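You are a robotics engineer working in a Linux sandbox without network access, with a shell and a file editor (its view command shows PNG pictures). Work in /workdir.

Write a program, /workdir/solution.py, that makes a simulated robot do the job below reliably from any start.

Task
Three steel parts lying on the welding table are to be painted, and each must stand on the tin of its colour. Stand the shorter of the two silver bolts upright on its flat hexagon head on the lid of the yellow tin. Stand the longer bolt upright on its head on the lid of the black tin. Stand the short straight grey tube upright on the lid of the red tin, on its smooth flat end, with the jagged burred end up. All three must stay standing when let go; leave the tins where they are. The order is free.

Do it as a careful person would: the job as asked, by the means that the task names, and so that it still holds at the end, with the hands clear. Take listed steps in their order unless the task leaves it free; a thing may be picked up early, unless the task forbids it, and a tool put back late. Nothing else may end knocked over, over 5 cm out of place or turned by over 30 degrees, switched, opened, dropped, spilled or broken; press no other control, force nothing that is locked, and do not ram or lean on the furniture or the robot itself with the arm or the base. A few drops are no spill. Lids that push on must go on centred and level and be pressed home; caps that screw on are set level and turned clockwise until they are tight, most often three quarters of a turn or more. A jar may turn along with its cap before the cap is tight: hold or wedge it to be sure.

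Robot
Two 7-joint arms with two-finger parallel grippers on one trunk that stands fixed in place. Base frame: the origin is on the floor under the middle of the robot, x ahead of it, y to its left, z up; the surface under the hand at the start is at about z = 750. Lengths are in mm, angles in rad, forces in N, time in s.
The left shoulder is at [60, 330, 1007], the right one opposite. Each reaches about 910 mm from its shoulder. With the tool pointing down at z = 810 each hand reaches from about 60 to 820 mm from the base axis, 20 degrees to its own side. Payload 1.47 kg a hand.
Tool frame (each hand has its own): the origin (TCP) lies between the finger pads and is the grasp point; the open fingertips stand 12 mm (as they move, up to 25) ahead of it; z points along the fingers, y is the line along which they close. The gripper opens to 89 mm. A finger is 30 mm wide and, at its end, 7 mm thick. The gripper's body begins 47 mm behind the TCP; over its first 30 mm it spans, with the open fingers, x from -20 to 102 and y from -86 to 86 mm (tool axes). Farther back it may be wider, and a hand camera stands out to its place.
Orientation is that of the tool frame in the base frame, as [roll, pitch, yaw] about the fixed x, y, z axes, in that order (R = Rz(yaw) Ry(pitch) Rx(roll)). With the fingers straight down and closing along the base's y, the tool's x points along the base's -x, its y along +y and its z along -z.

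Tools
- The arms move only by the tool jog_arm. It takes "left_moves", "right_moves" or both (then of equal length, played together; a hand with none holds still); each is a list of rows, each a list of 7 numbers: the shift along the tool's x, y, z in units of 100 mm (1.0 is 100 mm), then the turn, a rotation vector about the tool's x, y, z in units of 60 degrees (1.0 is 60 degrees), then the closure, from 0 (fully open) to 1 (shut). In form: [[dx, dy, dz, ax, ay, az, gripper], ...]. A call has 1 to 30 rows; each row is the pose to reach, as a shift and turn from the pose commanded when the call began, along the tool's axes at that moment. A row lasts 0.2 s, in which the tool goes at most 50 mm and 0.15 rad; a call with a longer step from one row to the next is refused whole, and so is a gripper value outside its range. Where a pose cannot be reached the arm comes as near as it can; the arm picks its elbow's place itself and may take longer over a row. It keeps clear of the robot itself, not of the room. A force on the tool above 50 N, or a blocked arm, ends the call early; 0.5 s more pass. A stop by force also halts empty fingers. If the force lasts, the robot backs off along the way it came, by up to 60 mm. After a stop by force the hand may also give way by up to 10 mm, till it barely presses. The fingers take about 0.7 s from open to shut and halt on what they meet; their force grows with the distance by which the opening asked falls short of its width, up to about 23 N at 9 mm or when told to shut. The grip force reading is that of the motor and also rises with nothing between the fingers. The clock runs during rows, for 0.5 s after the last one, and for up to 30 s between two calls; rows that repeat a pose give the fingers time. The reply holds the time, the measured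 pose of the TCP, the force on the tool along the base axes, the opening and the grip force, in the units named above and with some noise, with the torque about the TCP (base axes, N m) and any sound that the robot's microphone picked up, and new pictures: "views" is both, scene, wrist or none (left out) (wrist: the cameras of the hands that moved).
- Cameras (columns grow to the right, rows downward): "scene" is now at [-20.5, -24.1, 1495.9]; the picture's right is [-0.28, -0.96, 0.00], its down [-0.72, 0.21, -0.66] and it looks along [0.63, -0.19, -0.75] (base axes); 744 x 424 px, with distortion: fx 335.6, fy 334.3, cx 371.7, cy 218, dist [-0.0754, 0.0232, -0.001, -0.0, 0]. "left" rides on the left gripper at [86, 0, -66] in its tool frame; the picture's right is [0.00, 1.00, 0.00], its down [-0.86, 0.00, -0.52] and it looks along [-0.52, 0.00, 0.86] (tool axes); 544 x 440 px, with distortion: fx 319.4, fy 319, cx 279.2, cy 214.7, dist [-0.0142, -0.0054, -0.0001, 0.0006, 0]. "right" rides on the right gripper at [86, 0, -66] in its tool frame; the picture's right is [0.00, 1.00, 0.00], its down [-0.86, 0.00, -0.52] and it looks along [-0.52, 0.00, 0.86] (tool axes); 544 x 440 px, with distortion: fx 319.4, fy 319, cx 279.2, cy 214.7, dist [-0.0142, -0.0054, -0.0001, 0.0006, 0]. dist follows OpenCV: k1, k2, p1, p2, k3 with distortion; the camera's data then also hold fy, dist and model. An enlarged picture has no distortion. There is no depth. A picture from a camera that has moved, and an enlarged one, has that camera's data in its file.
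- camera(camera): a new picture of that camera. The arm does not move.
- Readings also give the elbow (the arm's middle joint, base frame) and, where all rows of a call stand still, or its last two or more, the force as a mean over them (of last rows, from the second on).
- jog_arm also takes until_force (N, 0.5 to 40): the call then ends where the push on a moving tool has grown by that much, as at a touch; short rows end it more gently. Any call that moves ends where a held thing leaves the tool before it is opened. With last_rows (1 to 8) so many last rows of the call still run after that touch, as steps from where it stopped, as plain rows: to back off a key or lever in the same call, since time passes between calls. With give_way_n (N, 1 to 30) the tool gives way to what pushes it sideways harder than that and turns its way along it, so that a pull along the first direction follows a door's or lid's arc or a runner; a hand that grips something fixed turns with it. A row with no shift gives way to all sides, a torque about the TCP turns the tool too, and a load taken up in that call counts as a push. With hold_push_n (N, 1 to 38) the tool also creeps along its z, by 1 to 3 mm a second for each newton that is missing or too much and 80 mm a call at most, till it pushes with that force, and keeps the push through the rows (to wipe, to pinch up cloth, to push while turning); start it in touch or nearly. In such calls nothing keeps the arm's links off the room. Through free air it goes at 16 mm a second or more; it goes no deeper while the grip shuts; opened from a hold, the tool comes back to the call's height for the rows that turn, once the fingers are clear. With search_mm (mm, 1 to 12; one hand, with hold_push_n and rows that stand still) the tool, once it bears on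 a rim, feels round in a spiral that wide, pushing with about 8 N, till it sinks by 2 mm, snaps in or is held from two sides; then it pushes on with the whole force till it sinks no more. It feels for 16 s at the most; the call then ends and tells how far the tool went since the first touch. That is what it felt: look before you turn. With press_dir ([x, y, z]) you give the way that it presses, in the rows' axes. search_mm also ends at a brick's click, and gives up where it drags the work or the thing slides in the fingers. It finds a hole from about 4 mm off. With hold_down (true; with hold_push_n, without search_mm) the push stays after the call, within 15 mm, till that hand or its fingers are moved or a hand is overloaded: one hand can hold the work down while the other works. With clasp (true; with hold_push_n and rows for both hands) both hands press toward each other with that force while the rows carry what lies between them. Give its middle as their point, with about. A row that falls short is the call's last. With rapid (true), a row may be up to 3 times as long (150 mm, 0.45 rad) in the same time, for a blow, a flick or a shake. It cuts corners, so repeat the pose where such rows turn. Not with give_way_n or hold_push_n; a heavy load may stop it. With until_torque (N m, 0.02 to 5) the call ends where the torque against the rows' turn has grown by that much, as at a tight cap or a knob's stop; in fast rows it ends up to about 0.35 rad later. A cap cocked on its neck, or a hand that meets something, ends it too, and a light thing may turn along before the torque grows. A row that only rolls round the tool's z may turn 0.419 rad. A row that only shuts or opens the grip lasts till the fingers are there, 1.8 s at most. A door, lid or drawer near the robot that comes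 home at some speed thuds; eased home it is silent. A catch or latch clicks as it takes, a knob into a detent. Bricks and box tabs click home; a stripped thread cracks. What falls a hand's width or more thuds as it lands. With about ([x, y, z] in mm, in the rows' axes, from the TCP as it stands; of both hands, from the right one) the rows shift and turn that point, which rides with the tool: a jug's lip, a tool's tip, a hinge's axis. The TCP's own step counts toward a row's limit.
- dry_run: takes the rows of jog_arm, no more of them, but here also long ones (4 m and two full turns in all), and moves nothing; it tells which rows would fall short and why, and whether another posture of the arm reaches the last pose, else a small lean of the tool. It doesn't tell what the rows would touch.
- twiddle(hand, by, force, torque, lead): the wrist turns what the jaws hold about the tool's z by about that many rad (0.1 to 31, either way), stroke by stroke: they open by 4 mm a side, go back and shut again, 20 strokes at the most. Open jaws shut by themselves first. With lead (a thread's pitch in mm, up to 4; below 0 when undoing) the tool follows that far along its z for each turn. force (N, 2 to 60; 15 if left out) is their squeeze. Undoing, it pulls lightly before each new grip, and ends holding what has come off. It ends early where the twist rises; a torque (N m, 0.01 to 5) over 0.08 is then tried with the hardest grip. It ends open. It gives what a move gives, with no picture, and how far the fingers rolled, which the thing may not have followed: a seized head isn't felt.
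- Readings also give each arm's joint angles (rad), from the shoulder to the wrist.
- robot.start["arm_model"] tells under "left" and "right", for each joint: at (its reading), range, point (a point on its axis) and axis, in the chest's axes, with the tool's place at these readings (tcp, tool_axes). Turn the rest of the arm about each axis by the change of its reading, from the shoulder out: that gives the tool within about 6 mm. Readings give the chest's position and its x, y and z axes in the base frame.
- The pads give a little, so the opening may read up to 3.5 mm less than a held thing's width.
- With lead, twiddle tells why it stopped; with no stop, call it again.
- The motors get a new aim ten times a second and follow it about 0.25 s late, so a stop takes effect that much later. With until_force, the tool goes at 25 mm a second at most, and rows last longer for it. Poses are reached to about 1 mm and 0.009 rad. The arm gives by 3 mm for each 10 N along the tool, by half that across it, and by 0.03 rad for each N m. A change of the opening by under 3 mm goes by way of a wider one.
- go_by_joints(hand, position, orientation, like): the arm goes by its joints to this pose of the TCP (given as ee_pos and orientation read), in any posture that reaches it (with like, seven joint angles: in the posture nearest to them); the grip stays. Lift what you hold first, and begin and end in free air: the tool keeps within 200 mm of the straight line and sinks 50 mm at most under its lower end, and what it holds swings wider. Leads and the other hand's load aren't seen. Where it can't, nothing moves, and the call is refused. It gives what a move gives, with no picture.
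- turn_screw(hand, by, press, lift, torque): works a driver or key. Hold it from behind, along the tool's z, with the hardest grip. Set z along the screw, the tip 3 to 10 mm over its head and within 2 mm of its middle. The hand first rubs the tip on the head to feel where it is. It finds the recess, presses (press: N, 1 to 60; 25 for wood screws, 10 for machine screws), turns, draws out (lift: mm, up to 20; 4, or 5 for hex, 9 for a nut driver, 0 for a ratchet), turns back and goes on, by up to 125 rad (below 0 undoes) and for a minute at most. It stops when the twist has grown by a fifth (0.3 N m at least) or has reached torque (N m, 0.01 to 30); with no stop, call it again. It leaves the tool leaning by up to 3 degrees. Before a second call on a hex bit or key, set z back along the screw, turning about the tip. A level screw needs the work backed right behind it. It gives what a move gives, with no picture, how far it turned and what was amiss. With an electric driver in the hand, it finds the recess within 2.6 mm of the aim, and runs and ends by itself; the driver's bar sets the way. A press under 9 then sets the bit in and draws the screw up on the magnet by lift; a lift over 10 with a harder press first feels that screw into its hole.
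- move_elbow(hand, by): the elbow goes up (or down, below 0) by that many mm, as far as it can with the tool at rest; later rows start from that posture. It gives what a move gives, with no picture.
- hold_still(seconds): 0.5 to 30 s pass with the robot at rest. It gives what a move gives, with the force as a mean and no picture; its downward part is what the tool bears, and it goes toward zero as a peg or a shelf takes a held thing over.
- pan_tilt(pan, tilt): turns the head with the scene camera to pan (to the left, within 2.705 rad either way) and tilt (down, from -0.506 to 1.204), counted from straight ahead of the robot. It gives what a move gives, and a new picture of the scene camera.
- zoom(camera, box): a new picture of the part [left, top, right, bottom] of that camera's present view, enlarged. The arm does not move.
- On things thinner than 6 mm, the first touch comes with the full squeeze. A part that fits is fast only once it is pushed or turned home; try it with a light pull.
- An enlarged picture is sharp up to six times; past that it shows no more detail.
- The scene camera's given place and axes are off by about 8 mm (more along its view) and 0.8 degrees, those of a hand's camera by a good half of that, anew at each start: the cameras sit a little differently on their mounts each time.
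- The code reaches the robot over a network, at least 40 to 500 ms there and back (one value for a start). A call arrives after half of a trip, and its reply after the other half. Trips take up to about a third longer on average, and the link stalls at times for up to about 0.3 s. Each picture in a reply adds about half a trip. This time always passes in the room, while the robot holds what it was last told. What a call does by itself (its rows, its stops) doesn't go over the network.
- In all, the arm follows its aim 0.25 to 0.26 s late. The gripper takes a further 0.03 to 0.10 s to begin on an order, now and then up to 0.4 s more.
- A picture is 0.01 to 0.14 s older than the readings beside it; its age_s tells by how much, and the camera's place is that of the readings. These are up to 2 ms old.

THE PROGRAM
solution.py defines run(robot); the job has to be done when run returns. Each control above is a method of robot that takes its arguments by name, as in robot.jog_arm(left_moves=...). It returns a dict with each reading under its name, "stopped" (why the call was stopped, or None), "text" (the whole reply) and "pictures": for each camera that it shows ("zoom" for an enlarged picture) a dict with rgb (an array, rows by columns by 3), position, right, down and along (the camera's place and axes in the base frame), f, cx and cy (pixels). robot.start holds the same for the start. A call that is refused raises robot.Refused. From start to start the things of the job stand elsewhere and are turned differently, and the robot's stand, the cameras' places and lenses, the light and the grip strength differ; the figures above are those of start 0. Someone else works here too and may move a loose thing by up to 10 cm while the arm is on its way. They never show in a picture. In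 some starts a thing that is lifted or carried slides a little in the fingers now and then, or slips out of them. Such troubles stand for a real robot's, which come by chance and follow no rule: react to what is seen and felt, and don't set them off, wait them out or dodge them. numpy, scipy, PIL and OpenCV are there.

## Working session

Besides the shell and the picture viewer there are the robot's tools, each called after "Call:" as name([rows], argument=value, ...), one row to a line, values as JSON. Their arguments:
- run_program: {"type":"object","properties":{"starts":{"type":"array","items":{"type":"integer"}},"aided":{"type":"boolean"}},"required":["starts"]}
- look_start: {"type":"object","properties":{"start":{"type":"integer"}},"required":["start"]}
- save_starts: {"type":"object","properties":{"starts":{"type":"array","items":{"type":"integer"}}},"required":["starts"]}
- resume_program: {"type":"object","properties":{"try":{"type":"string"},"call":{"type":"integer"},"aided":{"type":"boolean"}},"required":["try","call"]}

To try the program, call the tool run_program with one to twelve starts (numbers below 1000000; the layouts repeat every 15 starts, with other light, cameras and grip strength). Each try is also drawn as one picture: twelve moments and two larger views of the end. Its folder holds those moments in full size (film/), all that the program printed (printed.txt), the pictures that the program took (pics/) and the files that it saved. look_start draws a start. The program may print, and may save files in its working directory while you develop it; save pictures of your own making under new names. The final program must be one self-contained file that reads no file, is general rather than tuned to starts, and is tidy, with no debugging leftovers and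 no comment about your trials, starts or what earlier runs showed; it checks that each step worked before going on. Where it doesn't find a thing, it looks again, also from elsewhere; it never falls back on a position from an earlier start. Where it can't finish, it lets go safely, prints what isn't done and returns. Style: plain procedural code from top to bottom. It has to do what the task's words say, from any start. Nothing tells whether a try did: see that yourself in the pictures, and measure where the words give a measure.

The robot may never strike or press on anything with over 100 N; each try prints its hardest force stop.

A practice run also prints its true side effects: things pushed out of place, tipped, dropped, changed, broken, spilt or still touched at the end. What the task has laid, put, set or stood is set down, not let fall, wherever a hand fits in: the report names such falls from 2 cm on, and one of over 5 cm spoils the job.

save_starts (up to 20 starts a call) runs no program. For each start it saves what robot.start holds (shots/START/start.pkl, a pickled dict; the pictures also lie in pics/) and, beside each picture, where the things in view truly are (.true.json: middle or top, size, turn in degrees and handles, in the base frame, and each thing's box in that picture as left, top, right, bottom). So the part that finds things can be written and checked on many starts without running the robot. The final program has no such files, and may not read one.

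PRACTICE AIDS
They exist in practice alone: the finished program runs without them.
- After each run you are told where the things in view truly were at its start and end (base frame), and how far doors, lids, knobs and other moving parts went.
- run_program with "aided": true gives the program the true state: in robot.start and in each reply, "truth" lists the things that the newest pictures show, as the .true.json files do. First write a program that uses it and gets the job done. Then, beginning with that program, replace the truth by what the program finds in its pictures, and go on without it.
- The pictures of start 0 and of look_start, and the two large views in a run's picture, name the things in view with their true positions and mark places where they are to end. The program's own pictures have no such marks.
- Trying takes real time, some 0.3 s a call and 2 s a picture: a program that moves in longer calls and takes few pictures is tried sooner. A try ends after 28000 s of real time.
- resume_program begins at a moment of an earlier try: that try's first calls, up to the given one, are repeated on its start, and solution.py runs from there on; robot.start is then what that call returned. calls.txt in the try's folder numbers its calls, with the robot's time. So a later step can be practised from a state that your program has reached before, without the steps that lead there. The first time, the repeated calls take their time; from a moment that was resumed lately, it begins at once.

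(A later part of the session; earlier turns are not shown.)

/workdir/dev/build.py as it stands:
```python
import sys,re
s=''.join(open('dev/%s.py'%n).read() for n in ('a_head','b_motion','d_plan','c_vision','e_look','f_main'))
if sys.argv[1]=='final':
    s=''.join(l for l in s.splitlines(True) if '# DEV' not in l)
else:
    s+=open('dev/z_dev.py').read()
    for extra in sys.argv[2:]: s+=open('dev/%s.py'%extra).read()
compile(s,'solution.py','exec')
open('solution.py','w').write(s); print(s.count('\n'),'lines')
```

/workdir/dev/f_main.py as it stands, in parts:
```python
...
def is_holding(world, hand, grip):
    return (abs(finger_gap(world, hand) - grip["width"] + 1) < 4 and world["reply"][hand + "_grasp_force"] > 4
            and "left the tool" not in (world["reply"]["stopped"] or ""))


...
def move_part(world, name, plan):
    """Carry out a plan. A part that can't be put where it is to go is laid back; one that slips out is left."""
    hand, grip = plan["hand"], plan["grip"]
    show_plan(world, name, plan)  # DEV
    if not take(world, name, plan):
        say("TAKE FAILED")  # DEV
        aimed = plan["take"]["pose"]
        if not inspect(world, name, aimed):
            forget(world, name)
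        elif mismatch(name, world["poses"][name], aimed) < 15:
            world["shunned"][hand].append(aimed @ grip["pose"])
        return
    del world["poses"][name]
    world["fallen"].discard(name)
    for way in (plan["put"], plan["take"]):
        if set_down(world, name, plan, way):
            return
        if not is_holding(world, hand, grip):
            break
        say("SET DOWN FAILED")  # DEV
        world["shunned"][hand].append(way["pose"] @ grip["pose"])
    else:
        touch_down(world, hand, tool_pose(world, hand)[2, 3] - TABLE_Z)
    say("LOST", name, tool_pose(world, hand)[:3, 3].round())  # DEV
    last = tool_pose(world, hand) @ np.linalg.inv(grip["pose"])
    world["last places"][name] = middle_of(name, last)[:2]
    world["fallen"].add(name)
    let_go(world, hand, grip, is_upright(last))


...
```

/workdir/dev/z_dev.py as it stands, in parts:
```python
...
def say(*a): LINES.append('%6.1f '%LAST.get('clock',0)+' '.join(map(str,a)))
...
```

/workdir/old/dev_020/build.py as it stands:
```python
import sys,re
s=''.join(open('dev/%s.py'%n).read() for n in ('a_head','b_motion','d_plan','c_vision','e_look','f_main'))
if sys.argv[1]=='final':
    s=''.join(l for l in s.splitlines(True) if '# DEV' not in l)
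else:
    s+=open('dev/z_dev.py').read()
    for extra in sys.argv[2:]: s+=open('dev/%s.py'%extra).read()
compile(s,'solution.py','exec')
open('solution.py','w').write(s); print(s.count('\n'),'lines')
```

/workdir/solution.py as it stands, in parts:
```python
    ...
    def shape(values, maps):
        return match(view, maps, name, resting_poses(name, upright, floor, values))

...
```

Call:
run_program(starts=[100,101,102,103,104,105,106,107,108,109,110,111])

```text
start 100: the program ran to its end; ended at 419 s after 238 calls; force stops 0; side effects: none; picture: runs/021_start100/film.png
truly, at the start (base frame, mm): 40 mm hex bolt middle [454.0, -140.0, 759.0], turned -90.0 degrees; yellow enamel tin middle [691.0, -132.0, 800.0], turned 40.0 degrees; 55 mm hex bolt middle [462.0, 0.0, 759.0], turned -90.0 degrees; black enamel tin middle [630.0, 52.0, 800.0], turned 110.0 degrees; tube stub middle [365.0, 180.0, 767.0], turned -90.0 degrees; primer tin middle [785.0, 60.0, 800.0], turned -147.0 degrees; tube handle middle [633.0, -386.0, 764.0], turned -148.0 degrees
truly, at the end (base frame, mm): 40 mm hex bolt middle [692.0, -132.0, 874.0], turned -137.0 degrees; yellow enamel tin middle [691.0, -132.0, 800.0], turned 40.0 degrees; 55 mm hex bolt middle [632.0, 50.0, 882.0], turned -84.0 degrees; black enamel tin middle [630.0, 52.0, 800.0], turned 110.0 degrees; tube stub middle [786.0, 61.0, 905.0], turned 175.0 degrees; primer tin middle [785.0, 60.0, 800.0], turned -147.0 degrees; tube handle middle [633.0, -386.0, 764.0], turned -148.0 degrees
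truly, parts that move: locking pliers lever turns from 0 (shut) to 30 (open) degrees: 0 at the start, 0 to 0 on the way, 0 at the end; locking pliers lever turns from 0 (shut) to 30 (open) degrees: 0 at the start, 0 to 0 on the way, 0 at the end; locking pliers lever turns from 0 (shut) to 30 (open) degrees: 0 at the start, 0 to 0 on the way, 0 at the end; locking pliers lever turns from 0 (shut) to 30 (open) degrees: 0 at the start, 0 to 0 on the way, 0 at the end

start 101: the program ran to its end; ended at 380 s after 186 calls; force stops 0; side effects: none; picture: runs/021_start101/film.png
truly, at the start (base frame, mm): 40 mm hex bolt middle [504.0, -90.0, 759.0], turned -90.0 degrees; yellow enamel tin middle [809.0, -125.0, 800.0], turned 90.0 degrees; 55 mm hex bolt middle [512.0, 50.0, 759.0], turned -90.0 degrees; black enamel tin middle [734.0, 0.0, 800.0], turned -156.0 degrees; tube stub middle [415.0, 230.0, 767.0], turned -90.0 degrees; primer tin middle [640.0, 187.0, 800.0], turned 74.0 degrees; tube handle middle [683.0, -336.0, 764.0], turned -148.0 degrees
truly, at the end (base frame, mm): 40 mm hex bolt middle [812.0, -126.0, 874.0], turned -98.0 degrees; yellow enamel tin middle [809.0, -125.0, 800.0], turned 90.0 degrees; 55 mm hex bolt middle [733.0, 0.0, 882.0], turned 127.0 degrees; black enamel tin middle [734.0, 0.0, 800.0], turned -156.0 degrees; tube stub middle [640.0, 188.0, 905.0], turned 42.0 degrees; primer tin middle [640.0, 187.0, 800.0], turned 74.0 degrees; clevis arm middle [552.0, -705.0, 777.0], turned -86.0 degrees; tube handle middle [683.0, -336.0, 764.0], turned -148.0 degrees
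truly, parts that move: locking pliers lever turns from 0 (shut) to 30 (open) degrees: 0 at the start, 0 to 0 on the way, 0 at the end

start 102: the program ran to its end; ended at 268 s after 169 calls; force stops 0; side effects: none; picture: runs/021_start102/film.png
truly, at the start (base frame, mm): 40 mm hex bolt middle [404.0, -90.0, 759.0], turned -90.0 degrees; yellow enamel tin middle [613.0, -114.0, 800.0], turned 60.0 degrees; 55 mm hex bolt middle [412.0, 50.0, 759.0], turned -90.0 degrees; black enamel tin middle [780.0, -53.0, 800.0], turned 11.0 degrees; tube stub middle [315.0, 230.0, 767.0], turned -90.0 degrees; primer tin middle [647.0, 279.0, 800.0], turned 92.0 degrees; tube handle middle [583.0, -336.0, 764.0], turned -148.0 degrees; locking pliers middle [720.0, 407.0, 758.0], turned 167.0 degrees
truly, at the end (base frame, mm): 40 mm hex bolt middle [612.0, -114.0, 874.0], turned -61.0 degrees; yellow enamel tin middle [613.0, -114.0, 800.0], turned 60.0 degrees; 55 mm hex bolt middle [782.0, -54.0, 882.0], turned -118.0 degrees; black enamel tin middle [780.0, -53.0, 800.0], turned 11.0 degrees; tube stub middle [646.0, 280.0, 905.0], turned 64.0 degrees; primer tin middle [647.0, 279.0, 800.0], turned 92.0 degrees; tube handle middle [583.0, -336.0, 764.0], turned -148.0 degrees; clevis arm middle [452.0, -705.0, 777.0], turned -86.0 degrees
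truly, parts that move: locking pliers lever turns from 0 (shut) to 30 (open) degrees: 0 at the start, 0 to 0 on the way, 0 at the end; locking pliers lever turns from 0 (shut) to 30 (open) degrees: 0 at the start, 0 to 0 on the way, 0 at the end; locking pliers lever turns from 0 (shut) to 30 (open) degrees: 0 at the start, 0 to 0 on the way, 0 at the end; locking pliers lever turns from 0 (shut) to 30 (open) degrees: 0 at the start, 0 to 0 on the way, 0 at the end; locking pliers lever turns from 0 (shut) to 30 (open) degrees: 0 at the start, 0 to 0 on the way, 0 at the end

start 103: the program ran to its end; ended at 355 s after 225 calls; force stops 0; side effects: none; picture: runs/021_start103/film.png
truly, at the start (base frame, mm): 40 mm hex bolt middle [504.0, -190.0, 759.0], turned -90.0 degrees; yellow enamel tin middle [791.0, -121.0, 800.0], turned -158.0 degrees; 55 mm hex bolt middle [512.0, -50.0, 759.0], turned -90.0 degrees; black enamel tin middle [641.0, -187.0, 800.0], turned -173.0 degrees; tube stub middle [415.0, 130.0, 767.0], turned -90.0 degrees; primer tin middle [751.0, 87.0, 800.0], turned -10.0 degrees
truly, at the end (base frame, mm): 40 mm hex bolt middle [791.0, -123.0, 874.0], turned -178.0 degrees; yellow enamel tin middle [791.0, -121.0, 800.0], turned -158.0 degrees; 55 mm hex bolt middle [641.0, -188.0, 882.0], turned -175.0 degrees; black enamel tin middle [641.0, -187.0, 800.0], turned -173.0 degrees; tube stub middle [751.0, 90.0, 905.0], turned 176.0 degrees; primer tin middle [751.0, 87.0, 800.0], turned -10.0 degrees; tube handle middle [683.0, -436.0, 764.0], turned -148.0 degrees
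truly, parts that move: locking pliers lever turns from 0 (shut) to 30 (open) degrees: 0 at the start, 0 to 0 on the way, 0 at the end; locking pliers lever turns from 0 (shut) to 30 (open) degrees: 0 at the start, 0 to 0 on the way, 0 at the end; locking pliers lever turns from 0 (shut) to 30 (open) degrees: 0 at the start, 0 to 0 on the way, 0 at the end; locking pliers lever turns from 0 (shut) to 30 (open) degrees: 0 at the start, 0 to 0 on the way, 0 at the end

start 104: the program ran to its end; ended at 286 s after 183 calls; force stops 0; side effects: none; picture: runs/021_start104/film.png
truly, at the start (base frame, mm): 40 mm hex bolt middle [554.0, -140.0, 759.0], turned -90.0 degrees; yellow enamel tin middle [692.0, -141.0, 800.0], turned -174.0 degrees; 55 mm hex bolt middle [562.0, 0.0, 759.0], turned -90.0 degrees; black enamel tin middle [832.0, -39.0, 800.0], turned -104.0 degrees; tube stub middle [465.0, 180.0, 767.0], turned -90.0 degrees; primer tin middle [731.0, 207.0, 800.0], turned 38.0 degrees
truly, at the end (base frame, mm): 40 mm hex bolt middle [694.0, -141.0, 874.0], turned -78.0 degrees; yellow enamel tin middle [692.0, -141.0, 800.0], turned -174.0 degrees; 55 mm hex bolt middle [833.0, -40.0, 882.0], turned -103.0 degrees; black enamel tin middle [832.0, -39.0, 800.0], turned -104.0 degrees; tube stub middle [729.0, 205.0, 905.0], turned 55.0 degrees; primer tin middle [731.0, 207.0, 800.0], turned 38.0 degrees
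truly, parts that move: locking pliers lever turns from 0 (shut) to 30 (open) degrees: 0 at the start, 0 to 0 on the way, 0 at the end; locking pliers lever turns from 0 (shut) to 30 (open) degrees: 0 at the start, 0 to 0 on the way, 0 at the end; locking pliers lever turns from 0 (shut) to 30 (open) degrees: 0 at the start, 0 to 0 on the way, 0 at the end

start 105: the program ran to its end; ended at 578 s after 353 calls; force stops 0; side effects: none; picture: runs/021_start105/film.png
truly, at the start (base frame, mm): 40 mm hex bolt middle [554.0, -140.0, 759.0], turned -90.0 degrees; yellow enamel tin middle [862.0, -101.0, 800.0], turned 73.0 degrees; 55 mm hex bolt middle [562.0, 0.0, 759.0], turned -90.0 degrees; black enamel tin middle [681.0, -37.0, 800.0], turned -67.0 degrees; tube stub middle [465.0, 180.0, 767.0], turned -90.0 degrees; primer tin middle [765.0, 207.0, 800.0], turned 167.0 degrees
truly, at the end (base frame, mm): 40 mm hex bolt middle [864.0, -99.0, 874.0], turned -43.0 degrees; yellow enamel tin middle [862.0, -101.0, 800.0], turned 73.0 degrees; 55 mm hex bolt middle [681.0, -38.0, 882.0], turned 125.0 degrees; black enamel tin middle [681.0, -37.0, 800.0], turned -67.0 degrees; tube stub middle [767.0, 207.0, 905.0], turned 136.0 degrees; primer tin middle [765.0, 207.0, 800.0], turned 167.0 degrees
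truly, parts that move: locking pliers lever turns from 0 (shut) to 30 (open) degrees: 0 at the start, 0 to 0 on the way, 0 at the end; locking pliers lever turns from 0 (shut) to 30 (open) degrees: 0 at the start, 0 to 0 on the way, 0 at the end; locking pliers lever turns from 0 (shut) to 30 (open) degrees: 0 at the start, 0 to 0 on the way, 0 at the end

start 106: the program ran to its end; ended at 181 s after 112 calls; force stops 0; side effects: none; picture: runs/021_start106/film.png
truly, at the start (base frame, mm): 40 mm hex bolt middle [454.0, -140.0, 759.0], turned -90.0 degrees; yellow enamel tin middle [678.0, -150.0, 800.0], turned 145.0 degrees; 55 mm hex bolt middle [462.0, 0.0, 759.0], turned -90.0 degrees; black enamel tin middle [844.0, -49.0, 800.0], turned 116.0 degrees; tube stub middle [365.0, 180.0, 767.0], turned -90.0 degrees; primer tin middle [546.0, 194.0, 800.0], turned 110.0 degrees; tube handle middle [633.0, -386.0, 764.0], turned -148.0 degrees; locking pliers middle [770.0, 357.0, 758.0], turned 167.0 degrees; locking pliers lever middle [790.0, 359.0, 758.0], turned to 0.0 degrees (shut 0.0, open 30.0)
truly, at the end (base frame, mm): 40 mm hex bolt middle [678.0, -152.0, 874.0], turned -158.0 degrees; yellow enamel tin middle [678.0, -150.0, 800.0], turned 145.0 degrees; 55 mm hex bolt middle [845.0, -49.0, 882.0], turned -102.0 degrees; black enamel tin middle [844.0, -49.0, 800.0], turned 116.0 degrees; tube stub middle [543.0, 195.0, 905.0], turned -145.0 degrees; primer tin middle [546.0, 194.0, 800.0], turned 110.0 degrees; tube handle middle [633.0, -386.0, 764.0], turned -148.0 degrees
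truly, parts that move: locking pliers lever turns from 0 (shut) to 30 (open) degrees: 0 at the start, 0 to 0 on the way, 0 at the end; locking pliers lever turns from 0 (shut) to 30 (open) degrees: 0 at the start, 0 to 0 on the way, 0 at the end; locking pliers lever turns from 0 (shut) to 30 (open) degrees: 0 at the start, 0 to 0 on the way, 0 at the end; locking pliers lever turns from 0 (shut) to 30 (open) degrees: 0 at the start, 0 to 0 on the way, 0 at the end

start 107: the program ran to its end; ended at 244 s after 173 calls; force stops 0; side effects: none; picture: runs/021_start107/film.png
truly, at the start (base frame, mm): 40 mm hex bolt middle [554.0, -140.0, 759.0], turned -90.0 degrees; yellow enamel tin middle [848.0, -90.0, 800.0], turned -109.0 degrees; 55 mm hex bolt middle [562.0, 0.0, 759.0], turned -90.0 degrees; black enamel tin middle [706.0, 33.0, 800.0], turned 8.0 degrees; tube stub middle [465.0, 180.0, 767.0], turned -90.0 degrees; primer tin middle [658.0, 318.0, 800.0], turned 17.0 degrees
truly, at the end (base frame, mm): 40 mm hex bolt middle [847.0, -90.0, 874.0], turned -103.0 degrees; yellow enamel tin middle [848.0, -90.0, 800.0], turned -109.0 degrees; 55 mm hex bolt middle [707.0, 33.0, 882.0], turned -45.0 degrees; black enamel tin middle [706.0, 33.0, 800.0], turned 8.0 degrees; tube stub middle [658.0, 319.0, 905.0], turned 152.0 degrees; primer tin middle [658.0, 318.0, 800.0], turned 17.0 degrees
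truly, parts that move: locking pliers lever turns from 0 (shut) to 30 (open) degrees: 0 at the start, 0 to 0 on the way, 0 at the end

start 108: the program ran to its end; ended at 424 s after 286 calls; force stops 0; side effects: none; picture: runs/021_start108/film.png
truly, at the start (base frame, mm): 40 mm hex bolt middle [554.0, -190.0, 759.0], turned -90.0 degrees; yellow enamel tin middle [667.0, -69.0, 800.0], turned 92.0 degrees; 55 mm hex bolt middle [562.0, -50.0, 759.0], turned -90.0 degrees; black enamel tin middle [868.0, 100.0, 800.0], turned -35.0 degrees; tube stub middle [465.0, 130.0, 767.0], turned -90.0 degrees; primer tin middle [616.0, 164.0, 800.0], turned -68.0 degrees
truly, at the end (base frame, mm): 40 mm hex bolt middle [666.0, -69.0, 874.0], turned -145.0 degrees; yellow enamel tin middle [667.0, -69.0, 800.0], turned 92.0 degrees; 55 mm hex bolt middle [868.0, 101.0, 882.0], turned 154.0 degrees; black enamel tin middle [868.0, 100.0, 800.0], turned -35.0 degrees; tube stub middle [616.0, 163.0, 905.0], turned -116.0 degrees; primer tin middle [616.0, 164.0, 800.0], turned -68.0 degrees
truly, parts that move: locking pliers lever turns from 0 (shut) to 30 (open) degrees: 0 at the start, 0 to 0 on the way, 0 at the end; locking pliers lever turns from 0 (shut) to 30 (open) degrees: 0 at the start, 0 to 0 on the way, 0 at the end; tube tote handle turns from 0 (shut) to 95 (open) degrees: 0 at the start, 0 to 0 on the way, 0 at the end; locking pliers lever turns from 0 (shut) to 30 (open) degrees: 0 at the start, 0 to 0 on the way, 0 at the end; locking pliers lever turns from 0 (shut) to 30 (open) degrees: 0 at the start, 0 to 0 on the way, 0 at the end

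start 109: the program ran to its end; ended at 243 s after 159 calls; force stops 0; side effects: none; picture: runs/021_start109/film.png
truly, at the start (base frame, mm): 40 mm hex bolt middle [604.0, -140.0, 759.0], turned -90.0 degrees; yellow enamel tin middle [898.0, -158.0, 800.0], turned -23.0 degrees; 55 mm hex bolt middle [612.0, 0.0, 759.0], turned -90.0 degrees; black enamel tin middle [803.0, 201.0, 800.0], turned -174.0 degrees; tube stub middle [515.0, 180.0, 767.0], turned -90.0 degrees; primer tin middle [672.0, 160.0, 800.0], turned 132.0 degrees
truly, at the end (base frame, mm): 40 mm hex bolt middle [899.0, -157.0, 874.0], turned -94.0 degrees; yellow enamel tin middle [898.0, -158.0, 800.0], turned -23.0 degrees; 55 mm hex bolt middle [805.0, 200.0, 882.0], turned -151.0 degrees; black enamel tin middle [803.0, 201.0, 800.0], turned -174.0 degrees; tube stub middle [673.0, 158.0, 905.0], turned 48.0 degrees; primer tin middle [672.0, 160.0, 800.0], turned 132.0 degrees
truly, parts that move: locking pliers lever turns from 0 (shut) to 30 (open) degrees: 0 at the start, 0 to 0 on the way, 0 at the end; locking pliers lever turns from 0 (shut) to 30 (open) degrees: 0 at the start, 0 to 0 on the way, 0 at the end; locking pliers lever turns from 0 (shut) to 30 (open) degrees: 0 at the start, 0 to 0 on the way, 0 at the end

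start 110: the program ran to its end; ended at 368 s after 248 calls; force stops 0; side effects: none; picture: runs/021_start110/film.png
truly, at the start (base frame, mm): 40 mm hex bolt middle [554.0, -140.0, 759.0], turned -90.0 degrees; yellow enamel tin middle [790.0, -134.0, 800.0], turned 37.0 degrees; 55 mm hex bolt middle [562.0, 0.0, 759.0], turned -90.0 degrees; black enamel tin middle [620.0, 171.0, 800.0], turned -46.0 degrees; tube stub middle [465.0, 180.0, 767.0], turned -90.0 degrees; primer tin middle [749.0, 147.0, 800.0], turned 165.0 degrees
truly, at the end (base frame, mm): 40 mm hex bolt middle [791.0, -133.0, 874.0], turned -82.0 degrees; yellow enamel tin middle [790.0, -134.0, 800.0], turned 37.0 degrees; 55 mm hex bolt middle [620.0, 172.0, 882.0], turned -78.0 degrees; black enamel tin middle [620.0, 171.0, 800.0], turned -46.0 degrees; tube stub middle [750.0, 147.0, 905.0], turned -99.0 degrees; primer tin middle [749.0, 147.0, 800.0], turned 165.0 degrees
truly, parts that move: locking pliers lever turns from 0 (shut) to 30 (open) degrees: 0 at the start, 0 to 0 on the way, 0 at the end; locking pliers lever turns from 0 (shut) to 30 (open) degrees: 0 at the start, 0 to 0 on the way, 0 at the end; locking pliers lever turns from 0 (shut) to 30 (open) degrees: 0 at the start, 0 to 0 on the way, 0 at the end

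start 111: the program ran to its end; ended at 390 s after 260 calls; force stops 0; side effects: none; picture: runs/021_start111/film.png
truly, at the start (base frame, mm): 40 mm hex bolt middle [554.0, -190.0, 759.0], turned -90.0 degrees; yellow enamel tin middle [697.0, -152.0, 800.0], turned -17.0 degrees; 55 mm hex bolt middle [562.0, -50.0, 759.0], turned -90.0 degrees; black enamel tin middle [839.0, -59.0, 800.0], turned -50.0 degrees; tube stub middle [465.0, 130.0, 767.0], turned -90.0 degrees; primer tin middle [662.0, 387.0, 800.0], turned 76.0 degrees
truly, at the end (base frame, mm): 40 mm hex bolt middle [697.0, -155.0, 874.0], turned -60.0 degrees; yellow enamel tin middle [697.0, -152.0, 800.0], turned -17.0 degrees; 55 mm hex bolt middle [838.0, -61.0, 882.0], turned -102.0 degrees; black enamel tin middle [839.0, -59.0, 800.0], turned -50.0 degrees; tube stub middle [661.0, 387.0, 905.0], turned 64.0 degrees; primer tin middle [662.0, 387.0, 800.0], turned 76.0 degrees
truly, parts that move: locking pliers lever turns from 0 (shut) to 30 (open) degrees: 0 at the start, 0 to 0 on the way, 0 at the end; locking pliers lever turns from 0 (shut) to 30 (open) degrees: 0 at the start, 0 to 0 on the way, 0 at the end; locking pliers lever turns from 0 (shut) to 30 (open) degrees: 0 at the start, 0 to 0 on the way, 0 at the end; locking pliers lever turns from 0 (shut) to 30 (open) degrees: 0 at the start, 0 to 0 on the way, 0 at the end; tube tote handle turns from 0 (shut) to 95 (open) degrees: 0 at the start, 0 to 0 on the way, 0 at the end; locking pliers lever turns from 0 (shut) to 30 (open) degrees: 0 at the start, 0 to 0 on the way, 0 at the end
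```

```bash
cd /workdir; cp solution.py old/final_021.py; ls runs/021_start100 runs/021_start100/film; ls runs/021_start100/pics | tail -8; cat runs/021_start*/printed.txt; head -5 runs/021_start105/calls.txt; cat dev/mont.py
cat > dev/ends.py <<'E'
import sys,glob,cv2,numpy as np
rows=[]
for d in sorted(glob.glob('runs/'+sys.argv[1])):
    fs=sorted(glob.glob(d+'/pics/*.png'),key=lambda f:int(f.split('/')[-1].split('_')[0]))[-3:]
    ims=[]
    for f in fs:
        im=cv2.imread(f); h,w=im.shape[:2]; ims.append(cv2.resize(im[h//6:h*11//12,w//2-h//4:w//2+h//4],(200,300),interpolation=cv2.INTER_AREA))
    im=np.hstack(ims+[np.full((300,8,3),255,np.uint8)]); cv2.putText(im,d.split('start')[1],(4,20),0,0.7,(0,255,255),2); rows.append(im)
while len(rows)%3: rows.append(rows[0]*0)
cv2.imwrite('pics/ends.png',np.vstack([np.hstack(rows[k:k+3]) for k in range(0,len(rows),3)]))
E
python3 dev/ends.py '021_*'
```

```text
runs/021_start100:
calls.txt
film
film.png
pics
printed.txt
solution.py

runs/021_start100/film:
00_0s.png
01_18s.png
02_39s.png
03_71s.png
04_92s.png
05_122s.png
06_144s.png
07_185s.png
08_228s.png
09_288s.png
10_339s.png
11_419s.png
274_zoom.json
274_zoom.png
275_zoom.json
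275_zoom.png
276_zoom.json
276_zoom.png
277_zoom.json
277_zoom.png
1 1.3 s pan_tilt
2 3.6 s go_by_joints
3 6.6 s go_by_joints
4 6.8 s zoom
5 10.2 s go_by_joints
import sys
from PIL import Image, ImageDraw
def mont(files, out, cols=3, w=500, h=None):
    ims=[(Image.open(f) if isinstance(f,str) else Image.fromarray(f)).convert('RGB') for f in files]
    h=h or int(w*0.81)
    rows=(len(ims)+cols-1)//cols
    M=Image.new('RGB',(cols*w,rows*h))
    for i,im in enumerate(ims):
        s=min(w/im.width,h/im.height); im=im.resize((int(im.width*s),int(im.height*s)),Image.LANCZOS)
        if isinstance(files[i],str): ImageDraw.Draw(im).text((2,2),files[i].replace('runs/','').replace('pics/',''),fill=(255,255,0))
        M.paste(im,((i%cols)*w,(i//cols)*h))
    M.save(out)
if __name__=='__main__':
    mont(sys.argv[4:],sys.argv[1],int(sys.argv[2]),int(sys.argv[3]))
```

View /workdir/pics/ends.png

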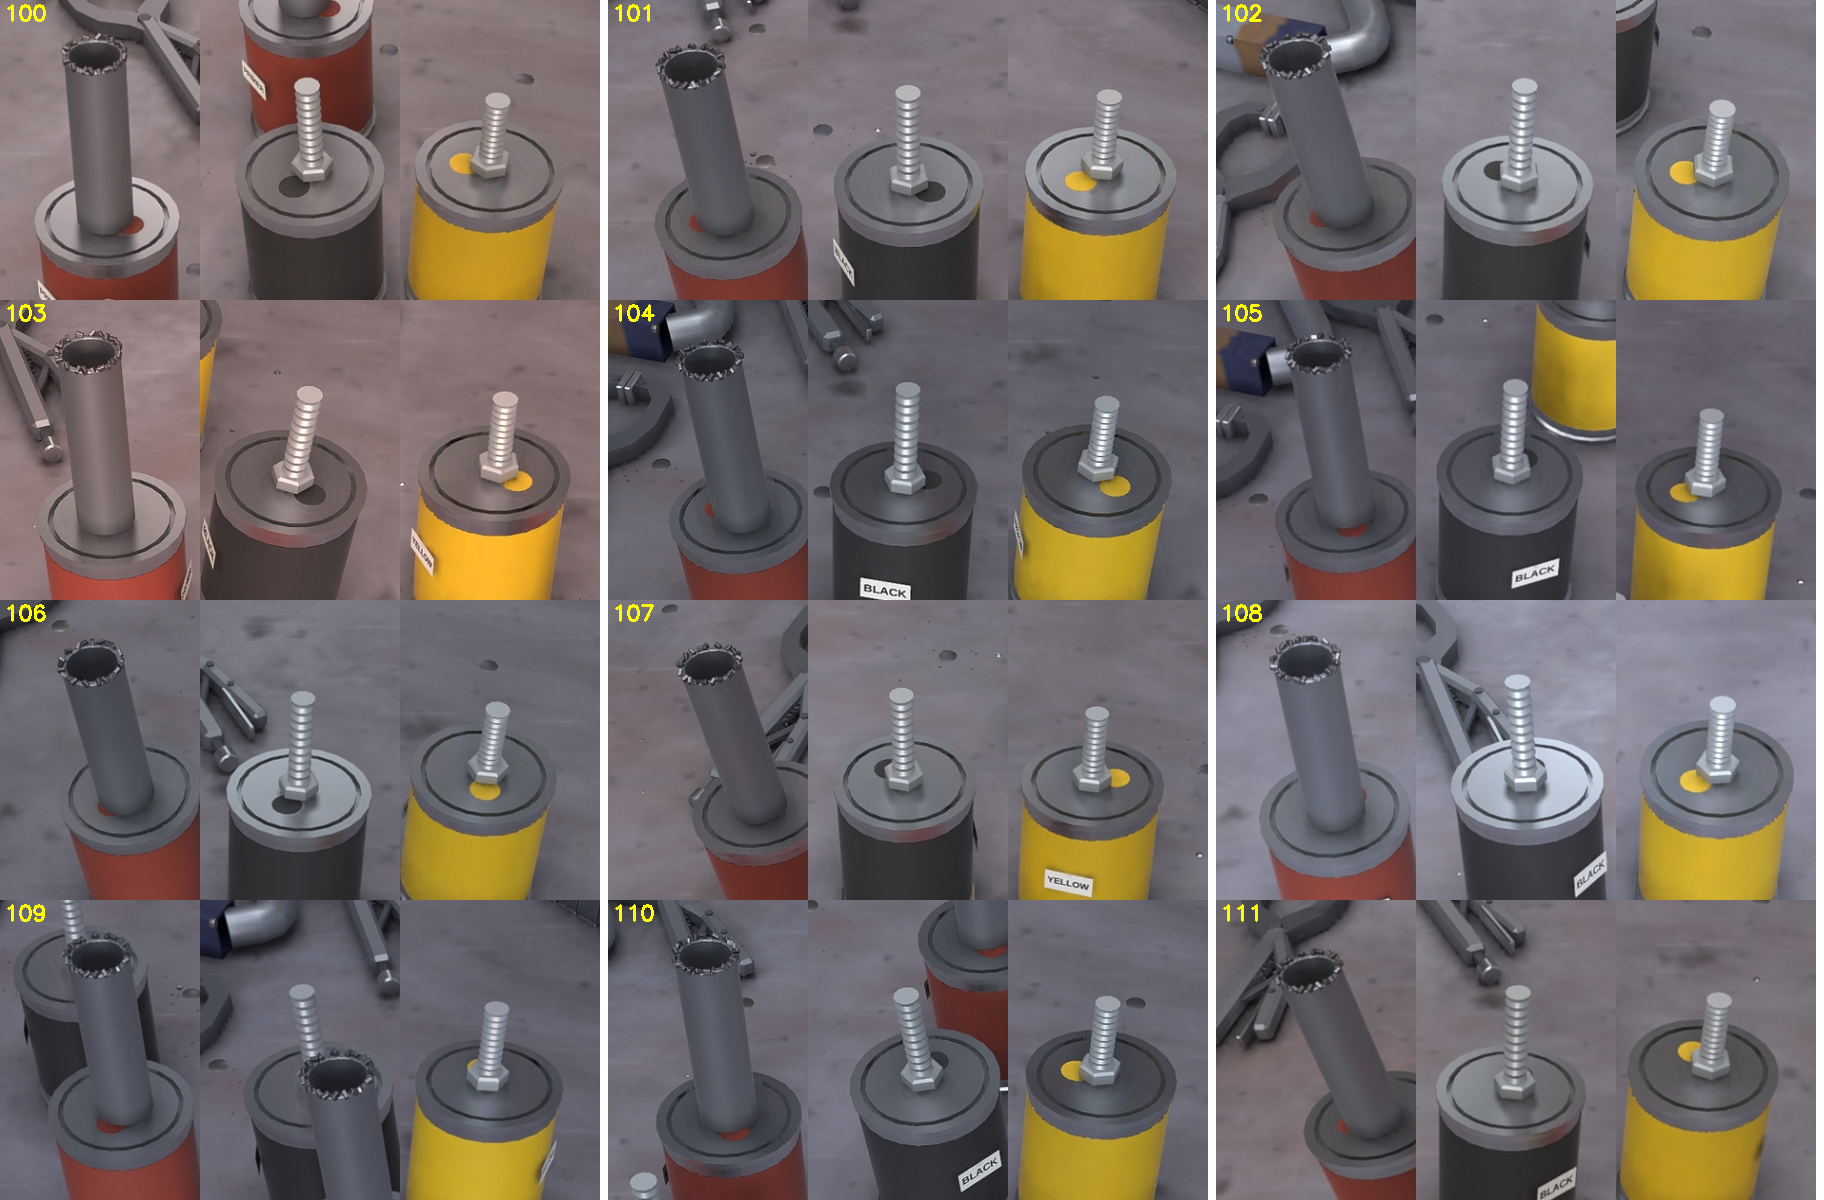

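```bash
cd /workdir; python3 - <<'E'
p='dev/f_main.py'; s=open(p).read()
s=s.replace('''        say("TAKE FAILED")  # DEV
''','''        say("TAKE FAILED")  # DEV
        print(f"The {name} could not be taken where it was seen; looking again.")
''')
s=s.replace('''        if not is_holding(world, hand, grip):
            break
        say("SET DOWN FAILED")  # DEV
''','''        if not is_holding(world, hand, grip):
            print(f"The {name} slipped out of the fingers; looking for it.")
            break
        print(f"The {name} could not be set down as planned.")
        say("SET DOWN FAILED")  # DEV
''')
open(p,'w').write(s)
p='dev/z_dev.py'; s=open(p).read()
s=s.replace("job=run\n","job=run\nimport builtins\ndef print(*a):\n    if not str(a[0]).startswith('The '): builtins.print(*a)\n")
open(p,'w').write(s)
E
python3 dev/build.py dev; df -h /workdir | tail -1; du -sh runs
```

```text
1392 lines
/dev/vda        252G  6.5G   75G   8% /
5.1G	runs
```

Call:
run_program(starts=[202,203,204,205,206,207,208,209,210,211,212,213], aided=true)

```text
start 202: the program ran to its end; ended at 272 s after 161 calls; force stops 0; side effects: none; picture: runs/022_start202/film.png
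truly, at the start (base frame, mm): 40 mm hex bolt middle [554.0, -140.0, 759.0], turned -90.0 degrees; yellow enamel tin middle [873.0, -89.0, 800.0], turned -155.0 degrees; 55 mm hex bolt middle [562.0, 0.0, 759.0], turned -90.0 degrees; black enamel tin middle [686.0, 162.0, 800.0], turned 81.0 degrees; tube stub middle [465.0, 180.0, 767.0], turned -90.0 degrees; primer tin middle [658.0, 291.0, 800.0], turned -11.0 degrees
truly, at the end (base frame, mm): 40 mm hex bolt middle [873.0, -88.0, 874.0], turned -94.0 degrees; yellow enamel tin middle [873.0, -89.0, 800.0], turned -155.0 degrees; 55 mm hex bolt middle [688.0, 161.0, 882.0], turned -78.0 degrees; black enamel tin middle [686.0, 162.0, 800.0], turned 81.0 degrees; tube stub middle [658.0, 291.0, 905.0], turned 56.0 degrees; primer tin middle [658.0, 291.0, 800.0], turned -11.0 degrees
truly, parts that move: locking pliers lever turns from 0 (shut) to 30 (open) degrees: 0 at the start, 0 to 0 on the way, 0 at the end; locking pliers lever turns from 0 (shut) to 30 (open) degrees: 0 at the start, 0 to 0 on the way, 0 at the end; locking pliers lever turns from 0 (shut) to 30 (open) degrees: 0 at the start, 0 to 0 on the way, 0 at the end; tube tote handle turns from 0 (shut) to 95 (open) degrees: 0 at the start, 0 to 0 on the way, 0 at the end
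clock 267 real 648 {'PLAN': 5, 'LOST': 0, 'FAILED': 0, 'REFUSED': 0}

start 203: the program ran to its end; ended at 258 s after 158 calls; force stops 0; side effects: none; picture: runs/022_start203/film.png
truly, at the start (base frame, mm): 40 mm hex bolt middle [554.0, -190.0, 759.0], turned -90.0 degrees; yellow enamel tin middle [774.0, -187.0, 800.0], turned -44.0 degrees; 55 mm hex bolt middle [562.0, -50.0, 759.0], turned -90.0 degrees; black enamel tin middle [786.0, -40.0, 800.0], turned -36.0 degrees; tube stub middle [465.0, 130.0, 767.0], turned -90.0 degrees; primer tin middle [783.0, 142.0, 800.0], turned -92.0 degrees
truly, at the end (base frame, mm): 40 mm hex bolt middle [774.0, -189.0, 874.0], turned -115.0 degrees; yellow enamel tin middle [774.0, -187.0, 800.0], turned -44.0 degrees; 55 mm hex bolt middle [788.0, -41.0, 882.0], turned -87.0 degrees; black enamel tin middle [786.0, -40.0, 800.0], turned -36.0 degrees; tube stub middle [782.0, 142.0, 905.0], turned 80.0 degrees; primer tin middle [783.0, 142.0, 800.0], turned -92.0 degrees
truly, parts that move: locking pliers lever turns from 0 (shut) to 30 (open) degrees: 0 at the start, 0 to 0 on the way, 0 at the end; locking pliers lever turns from 0 (shut) to 30 (open) degrees: 0 at the start, 0 to 0 on the way, 0 at the end; locking pliers lever turns from 0 (shut) to 30 (open) degrees: 0 at the start, 0 to 0 on the way, 0 at the end
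clock 254 real 611 {'PLAN': 5, 'LOST': 0, 'FAILED': 0, 'REFUSED': 0}

start 204: the program ran to its end; ended at 300 s after 158 calls; force stops 0; side effects: none; picture: runs/022_start204/film.png
truly, at the start (base frame, mm): 40 mm hex bolt middle [454.0, -140.0, 759.0], turned -90.0 degrees; yellow enamel tin middle [816.0, -127.0, 800.0], turned 145.0 degrees; 55 mm hex bolt middle [462.0, 0.0, 759.0], turned -90.0 degrees; black enamel tin middle [551.0, -133.0, 800.0], turned 33.0 degrees; tube stub middle [365.0, 180.0, 767.0], turned -90.0 degrees; primer tin middle [512.0, 128.0, 800.0], turned 173.0 degrees; tube handle middle [633.0, -386.0, 764.0], turned -148.0 degrees; locking pliers middle [770.0, 357.0, 758.0], turned 167.0 degrees; locking pliers lever middle [790.0, 359.0, 758.0], turned to 0.0 degrees (shut 0.0, open 30.0)
truly, at the end (base frame, mm): 40 mm hex bolt middle [818.0, -126.0, 874.0], turned -102.0 degrees; yellow enamel tin middle [816.0, -127.0, 800.0], turned 145.0 degrees; 55 mm hex bolt middle [551.0, -134.0, 882.0], turned -150.0 degrees; black enamel tin middle [551.0, -133.0, 800.0], turned 33.0 degrees; tube stub middle [512.0, 130.0, 905.0], turned -120.0 degrees; primer tin middle [512.0, 128.0, 800.0], turned 173.0 degrees; tube handle middle [633.0, -386.0, 764.0], turned -148.0 degrees
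truly, parts that move: locking pliers lever turns from 0 (shut) to 30 (open) degrees: 0 at the start, 0 to 0 on the way, 0 at the end
clock 295 real 689 {'PLAN': 5, 'LOST': 0, 'FAILED': 0, 'REFUSED': 0}

start 205: the program ran to its end; ended at 226 s after 135 calls; force stops 0; side effects: none; picture: runs/022_start205/film.png
truly, at the start (base frame, mm): 40 mm hex bolt middle [454.0, -140.0, 759.0], turned -90.0 degrees; yellow enamel tin middle [691.0, -132.0, 800.0], turned 40.0 degrees; 55 mm hex bolt middle [462.0, 0.0, 759.0], turned -90.0 degrees; black enamel tin middle [630.0, 52.0, 800.0], turned 110.0 degrees; tube stub middle [365.0, 180.0, 767.0], turned -90.0 degrees; primer tin middle [785.0, 60.0, 800.0], turned -147.0 degrees; tube handle middle [633.0, -386.0, 764.0], turned -148.0 degrees
truly, at the end (base frame, mm): 40 mm hex bolt middle [689.0, -130.0, 874.0], turned -125.0 degrees; yellow enamel tin middle [691.0, -132.0, 800.0], turned 40.0 degrees; 55 mm hex bolt middle [629.0, 53.0, 882.0], turned -133.0 degrees; black enamel tin middle [630.0, 52.0, 800.0], turned 110.0 degrees; tube stub middle [781.0, 57.0, 905.0], turned 175.0 degrees; primer tin middle [785.0, 60.0, 800.0], turned -147.0 degrees; tube handle middle [633.0, -386.0, 764.0], turned -148.0 degrees
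truly, parts that move: locking pliers lever turns from 0 (shut) to 30 (open) degrees: 0 at the start, 0 to 0 on the way, 0 at the end; locking pliers lever turns from 0 (shut) to 30 (open) degrees: 0 at the start, 0 to 0 on the way, 0 at the end; locking pliers lever turns from 0 (shut) to 30 (open) degrees: 0 at the start, 0 to 0 on the way, 0 at the end; locking pliers lever turns from 0 (shut) to 30 (open) degrees: 0 at the start, 0 to 0 on the way, 0 at the end
clock 222 real 564 {'PLAN': 4, 'LOST': 0, 'FAILED': 0, 'REFUSED': 0}

start 206: the program ran to its end; ended at 174 s after 111 calls; force stops 0; side effects: none; picture: runs/022_start206/film.png
truly, at the start (base frame, mm): 40 mm hex bolt middle [504.0, -90.0, 759.0], turned -90.0 degrees; yellow enamel tin middle [809.0, -125.0, 800.0], turned 90.0 degrees; 55 mm hex bolt middle [512.0, 50.0, 759.0], turned -90.0 degrees; black enamel tin middle [734.0, 0.0, 800.0], turned -156.0 degrees; tube stub middle [415.0, 230.0, 767.0], turned -90.0 degrees; primer tin middle [640.0, 187.0, 800.0], turned 74.0 degrees; tube handle middle [683.0, -336.0, 764.0], turned -148.0 degrees
truly, at the end (base frame, mm): 40 mm hex bolt middle [811.0, -125.0, 874.0], turned -102.0 degrees; yellow enamel tin middle [809.0, -125.0, 800.0], turned 90.0 degrees; 55 mm hex bolt middle [734.0, 0.0, 882.0], turned -54.0 degrees; black enamel tin middle [734.0, 0.0, 800.0], turned -156.0 degrees; tube stub middle [639.0, 190.0, 905.0], turned -153.0 degrees; primer tin middle [640.0, 187.0, 800.0], turned 74.0 degrees; clevis arm middle [552.0, -705.0, 777.0], turned -86.0 degrees; tube handle middle [683.0, -336.0, 764.0], turned -148.0 degrees
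truly, parts that move: locking pliers lever turns from 0 (shut) to 30 (open) degrees: 0 at the start, 0 to 0 on the way, 0 at the end
clock 170 real 468 {'PLAN': 3, 'LOST': 0, 'FAILED': 0, 'REFUSED': 0}

start 207: the program ran to its end; ended at 429 s after 241 calls; force stops 0; side effects: none; picture: runs/022_start207/film.png
truly, at the start (base frame, mm): 40 mm hex bolt middle [404.0, -90.0, 759.0], turned -90.0 degrees; yellow enamel tin middle [613.0, -114.0, 800.0], turned 60.0 degrees; 55 mm hex bolt middle [412.0, 50.0, 759.0], turned -90.0 degrees; black enamel tin middle [780.0, -53.0, 800.0], turned 11.0 degrees; tube stub middle [315.0, 230.0, 767.0], turned -90.0 degrees; primer tin middle [647.0, 279.0, 800.0], turned 92.0 degrees; tube handle middle [583.0, -336.0, 764.0], turned -148.0 degrees
truly, at the end (base frame, mm): 40 mm hex bolt middle [614.0, -112.0, 874.0], turned -13.0 degrees; yellow enamel tin middle [613.0, -114.0, 800.0], turned 60.0 degrees; 55 mm hex bolt middle [779.0, -52.0, 882.0], turned 78.0 degrees; black enamel tin middle [780.0, -53.0, 800.0], turned 11.0 degrees; tube stub middle [647.0, 280.0, 905.0], turned 107.0 degrees; primer tin middle [647.0, 279.0, 800.0], turned 92.0 degrees; tube handle middle [583.0, -336.0, 764.0], turned -148.0 degrees; clevis arm middle [452.0, -705.0, 777.0], turned -86.0 degrees
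truly, parts that move: locking pliers lever turns from 0 (shut) to 30 (open) degrees: 0 at the start, 0 to 0 on the way, 0 at the end; locking pliers lever turns from 0 (shut) to 30 (open) degrees: 0 at the start, 0 to 0 on the way, 0 at the end; locking pliers lever turns from 0 (shut) to 30 (open) degrees: 0 at the start, 0 to 0 on the way, 0 at the end; locking pliers lever turns from 0 (shut) to 30 (open) degrees: 0 at the start, 0 to 0 on the way, 0 at the end; locking pliers lever turns from 0 (shut) to 30 (open) degrees: 0 at the start, 0 to 0 on the way, 0 at the end
clock 424 real 1043 {'PLAN': 8, 'LOST': 4, 'FAILED': 0, 'REFUSED': 0}

start 208: the program ran to its end; ended at 291 s after 159 calls; force stops 0; side effects: none; picture: runs/022_start208/film.png
truly, at the start (base frame, mm): 40 mm hex bolt middle [504.0, -190.0, 759.0], turned -90.0 degrees; yellow enamel tin middle [791.0, -121.0, 800.0], turned -158.0 degrees; 55 mm hex bolt middle [512.0, -50.0, 759.0], turned -90.0 degrees; black enamel tin middle [641.0, -187.0, 800.0], turned -173.0 degrees; tube stub middle [415.0, 130.0, 767.0], turned -90.0 degrees; primer tin middle [751.0, 87.0, 800.0], turned -10.0 degrees; tube handle middle [683.0, -436.0, 764.0], turned -148.0 degrees
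truly, at the end (base frame, mm): 40 mm hex bolt middle [792.0, -119.0, 874.0], turned -118.0 degrees; yellow enamel tin middle [791.0, -121.0, 800.0], turned -158.0 degrees; 55 mm hex bolt middle [642.0, -188.0, 882.0], turned -175.0 degrees; black enamel tin middle [641.0, -187.0, 800.0], turned -173.0 degrees; tube stub middle [751.0, 87.0, 905.0], turned 176.0 degrees; primer tin middle [751.0, 87.0, 800.0], turned -10.0 degrees; tube handle middle [683.0, -436.0, 764.0], turned -148.0 degrees
truly, parts that move: locking pliers lever turns from 0 (shut) to 30 (open) degrees: 0 at the start, 0 to 0 on the way, 0 at the end; locking pliers lever turns from 0 (shut) to 30 (open) degrees: 0 at the start, 0 to 0 on the way, 0 at the end; locking pliers lever turns from 0 (shut) to 30 (open) degrees: 0 at the start, 0 to 0 on the way, 0 at the end; locking pliers lever turns from 0 (shut) to 30 (open) degrees: 0 at the start, 0 to 0 on the way, 0 at the end
clock 286 real 728 {'PLAN': 5, 'LOST': 0, 'FAILED': 1, 'REFUSED': 0}

start 209: the program ran to its end; ended at 355 s after 211 calls; force stops 0; side effects: none; picture: runs/022_start209/film.png
truly, at the start (base frame, mm): 40 mm hex bolt middle [554.0, -140.0, 759.0], turned -90.0 degrees; yellow enamel tin middle [692.0, -141.0, 800.0], turned -174.0 degrees; 55 mm hex bolt middle [562.0, 0.0, 759.0], turned -90.0 degrees; black enamel tin middle [832.0, -39.0, 800.0], turned -104.0 degrees; tube stub middle [465.0, 180.0, 767.0], turned -90.0 degrees; primer tin middle [731.0, 207.0, 800.0], turned 38.0 degrees
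truly, at the end (base frame, mm): 40 mm hex bolt middle [691.0, -142.0, 874.0], turned -74.0 degrees; yellow enamel tin middle [692.0, -141.0, 800.0], turned -174.0 degrees; 55 mm hex bolt middle [833.0, -40.0, 882.0], turned -112.0 degrees; black enamel tin middle [832.0, -39.0, 800.0], turned -104.0 degrees; tube stub middle [730.0, 206.0, 905.0], turned 159.0 degrees; primer tin middle [731.0, 207.0, 800.0], turned 38.0 degrees
truly, parts that move: locking pliers lever turns from 0 (shut) to 30 (open) degrees: 0 at the start, 0 to 0 on the way, 0 at the end; locking pliers lever turns from 0 (shut) to 30 (open) degrees: 0 at the start, 0 to 0 on the way, 0 at the end; locking pliers lever turns from 0 (shut) to 30 (open) degrees: 0 at the start, 0 to 0 on the way, 0 at the end; locking pliers lever turns from 0 (shut) to 30 (open) degrees: 0 at the start, 0 to 0 on the way, 0 at the end
clock 351 real 822 {'PLAN': 7, 'LOST': 2, 'FAILED': 0, 'REFUSED': 0}

start 210: the program ran to its end; ended at 492 s after 304 calls; force stops 0; side effects: none; picture: runs/022_start210/film.png
truly, at the start (base frame, mm): 40 mm hex bolt middle [554.0, -140.0, 759.0], turned -90.0 degrees; yellow enamel tin middle [862.0, -101.0, 800.0], turned 73.0 degrees; 55 mm hex bolt middle [562.0, 0.0, 759.0], turned -90.0 degrees; black enamel tin middle [681.0, -37.0, 800.0], turned -67.0 degrees; tube stub middle [465.0, 180.0, 767.0], turned -90.0 degrees; primer tin middle [765.0, 207.0, 800.0], turned 167.0 degrees
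truly, at the end (base frame, mm): 40 mm hex bolt middle [865.0, -98.0, 874.0], turned -38.0 degrees; yellow enamel tin middle [862.0, -101.0, 800.0], turned 73.0 degrees; 55 mm hex bolt middle [682.0, -38.0, 882.0], turned -169.0 degrees; black enamel tin middle [681.0, -37.0, 800.0], turned -67.0 degrees; tube stub middle [761.0, 205.0, 905.0], turned 136.0 degrees; primer tin middle [765.0, 207.0, 800.0], turned 167.0 degrees
truly, parts that move: locking pliers lever turns from 0 (shut) to 30 (open) degrees: 0 at the start, 0 to 0 on the way, 0 at the end; locking pliers lever turns from 0 (shut) to 30 (open) degrees: 0 at the start, 0 to 0 on the way, 0 at the end; locking pliers lever turns from 0 (shut) to 30 (open) degrees: 0 at the start, 0 to 0 on the way, 0 at the end
clock 488 real 1131 {'PLAN': 11, 'LOST': 4, 'FAILED': 1, 'REFUSED': 0}

start 211: the program ran to its end; ended at 216 s after 113 calls; force stops 0; side effects: none; picture: runs/022_start211/film.png
truly, at the start (base frame, mm): 40 mm hex bolt middle [454.0, -140.0, 759.0], turned -90.0 degrees; yellow enamel tin middle [678.0, -150.0, 800.0], turned 145.0 degrees; 55 mm hex bolt middle [462.0, 0.0, 759.0], turned -90.0 degrees; black enamel tin middle [844.0, -49.0, 800.0], turned 116.0 degrees; tube stub middle [365.0, 180.0, 767.0], turned -90.0 degrees; primer tin middle [546.0, 194.0, 800.0], turned 110.0 degrees; locking pliers middle [769.0, 357.0, 758.0], turned 167.0 degrees; locking pliers lever middle [790.0, 360.0, 758.0], turned to 0.0 degrees (shut 0.0, open 30.0)
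truly, at the end (base frame, mm): 40 mm hex bolt middle [678.0, -150.0, 874.0], turned -158.0 degrees; yellow enamel tin middle [678.0, -150.0, 800.0], turned 145.0 degrees; 55 mm hex bolt middle [844.0, -50.0, 882.0], turned -102.0 degrees; black enamel tin middle [844.0, -49.0, 800.0], turned 116.0 degrees; tube stub middle [545.0, 193.0, 905.0], turned -145.0 degrees; primer tin middle [546.0, 194.0, 800.0], turned 110.0 degrees; tube handle middle [634.0, -385.0, 764.0], turned -148.0 degrees
truly, parts that move: locking pliers lever turns from 0 (shut) to 30 (open) degrees: 0 at the start, 0 to 0 on the way, 0 at the end; locking pliers lever turns from 0 (shut) to 30 (open) degrees: 0 at the start, 0 to 0 on the way, 0 at the end; locking pliers lever turns from 0 (shut) to 30 (open) degrees: 0 at the start, 0 to 0 on the way, 0 at the end; locking pliers lever turns from 0 (shut) to 30 (open) degrees: 0 at the start, 0 to 0 on the way, 0 at the end
clock 211 real 507 {'PLAN': 3, 'LOST': 0, 'FAILED': 0, 'REFUSED': 0}

start 212: the program ran to its end; ended at 280 s after 189 calls; force stops 0; side effects: none; picture: runs/022_start212/film.png
truly, at the start (base frame, mm): 40 mm hex bolt middle [554.0, -140.0, 759.0], turned -90.0 degrees; yellow enamel tin middle [848.0, -90.0, 800.0], turned -109.0 degrees; 55 mm hex bolt middle [562.0, 0.0, 759.0], turned -90.0 degrees; black enamel tin middle [706.0, 33.0, 800.0], turned 8.0 degrees; tube stub middle [465.0, 180.0, 767.0], turned -90.0 degrees; primer tin middle [658.0, 318.0, 800.0], turned 17.0 degrees
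truly, at the end (base frame, mm): 40 mm hex bolt middle [848.0, -90.0, 874.0], turned -154.0 degrees; yellow enamel tin middle [848.0, -90.0, 800.0], turned -109.0 degrees; 55 mm hex bolt middle [703.0, 33.0, 882.0], turned -118.0 degrees; black enamel tin middle [706.0, 33.0, 800.0], turned 8.0 degrees; tube stub middle [657.0, 317.0, 905.0], turned 143.0 degrees; primer tin middle [658.0, 318.0, 800.0], turned 17.0 degrees
truly, parts that move: locking pliers lever turns from 0 (shut) to 30 (open) degrees: 0 at the start, 0 to 0 on the way, 0 at the end
clock 276 real 685 {'PLAN': 6, 'LOST': 2, 'FAILED': 0, 'REFUSED': 0}

start 213: the program ran to its end; ended at 414 s after 277 calls; force stops 0; side effects: none; picture: runs/022_start213/film.png
truly, at the start (base frame, mm): 40 mm hex bolt middle [554.0, -190.0, 759.0], turned -90.0 degrees; yellow enamel tin middle [667.0, -69.0, 800.0], turned 92.0 degrees; 55 mm hex bolt middle [562.0, -50.0, 759.0], turned -90.0 degrees; black enamel tin middle [868.0, 100.0, 800.0], turned -35.0 degrees; tube stub middle [465.0, 130.0, 767.0], turned -90.0 degrees; primer tin middle [616.0, 164.0, 800.0], turned -68.0 degrees
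truly, at the end (base frame, mm): 40 mm hex bolt middle [668.0, -69.0, 874.0], turned -93.0 degrees; yellow enamel tin middle [667.0, -69.0, 800.0], turned 92.0 degrees; 55 mm hex bolt middle [867.0, 97.0, 882.0], turned -86.0 degrees; black enamel tin middle [868.0, 100.0, 800.0], turned -35.0 degrees; tube stub middle [617.0, 164.0, 905.0], turned -157.0 degrees; primer tin middle [616.0, 164.0, 800.0], turned -68.0 degrees
truly, parts that move: locking pliers lever turns from 0 (shut) to 30 (open) degrees: 0 at the start, 0 to 0 on the way, 0 at the end; locking pliers lever turns from 0 (shut) to 30 (open) degrees: 0 at the start, 0 to 0 on the way, 0 at the end; tube tote handle turns from 0 (shut) to 95 (open) degrees: 0 at the start, 0 to 0 on the way, 0 at the end; locking pliers lever turns from 0 (shut) to 30 (open) degrees: 0 at the start, 0 to 0 on the way, 0 at the end; locking pliers lever turns from 0 (shut) to 30 (open) degrees: 0 at the start, 0 to 0 on the way, 0 at the end
clock 411 real 1027 {'PLAN': 10, 'LOST': 5, 'FAILED': 0, 'REFUSED': 0}
```

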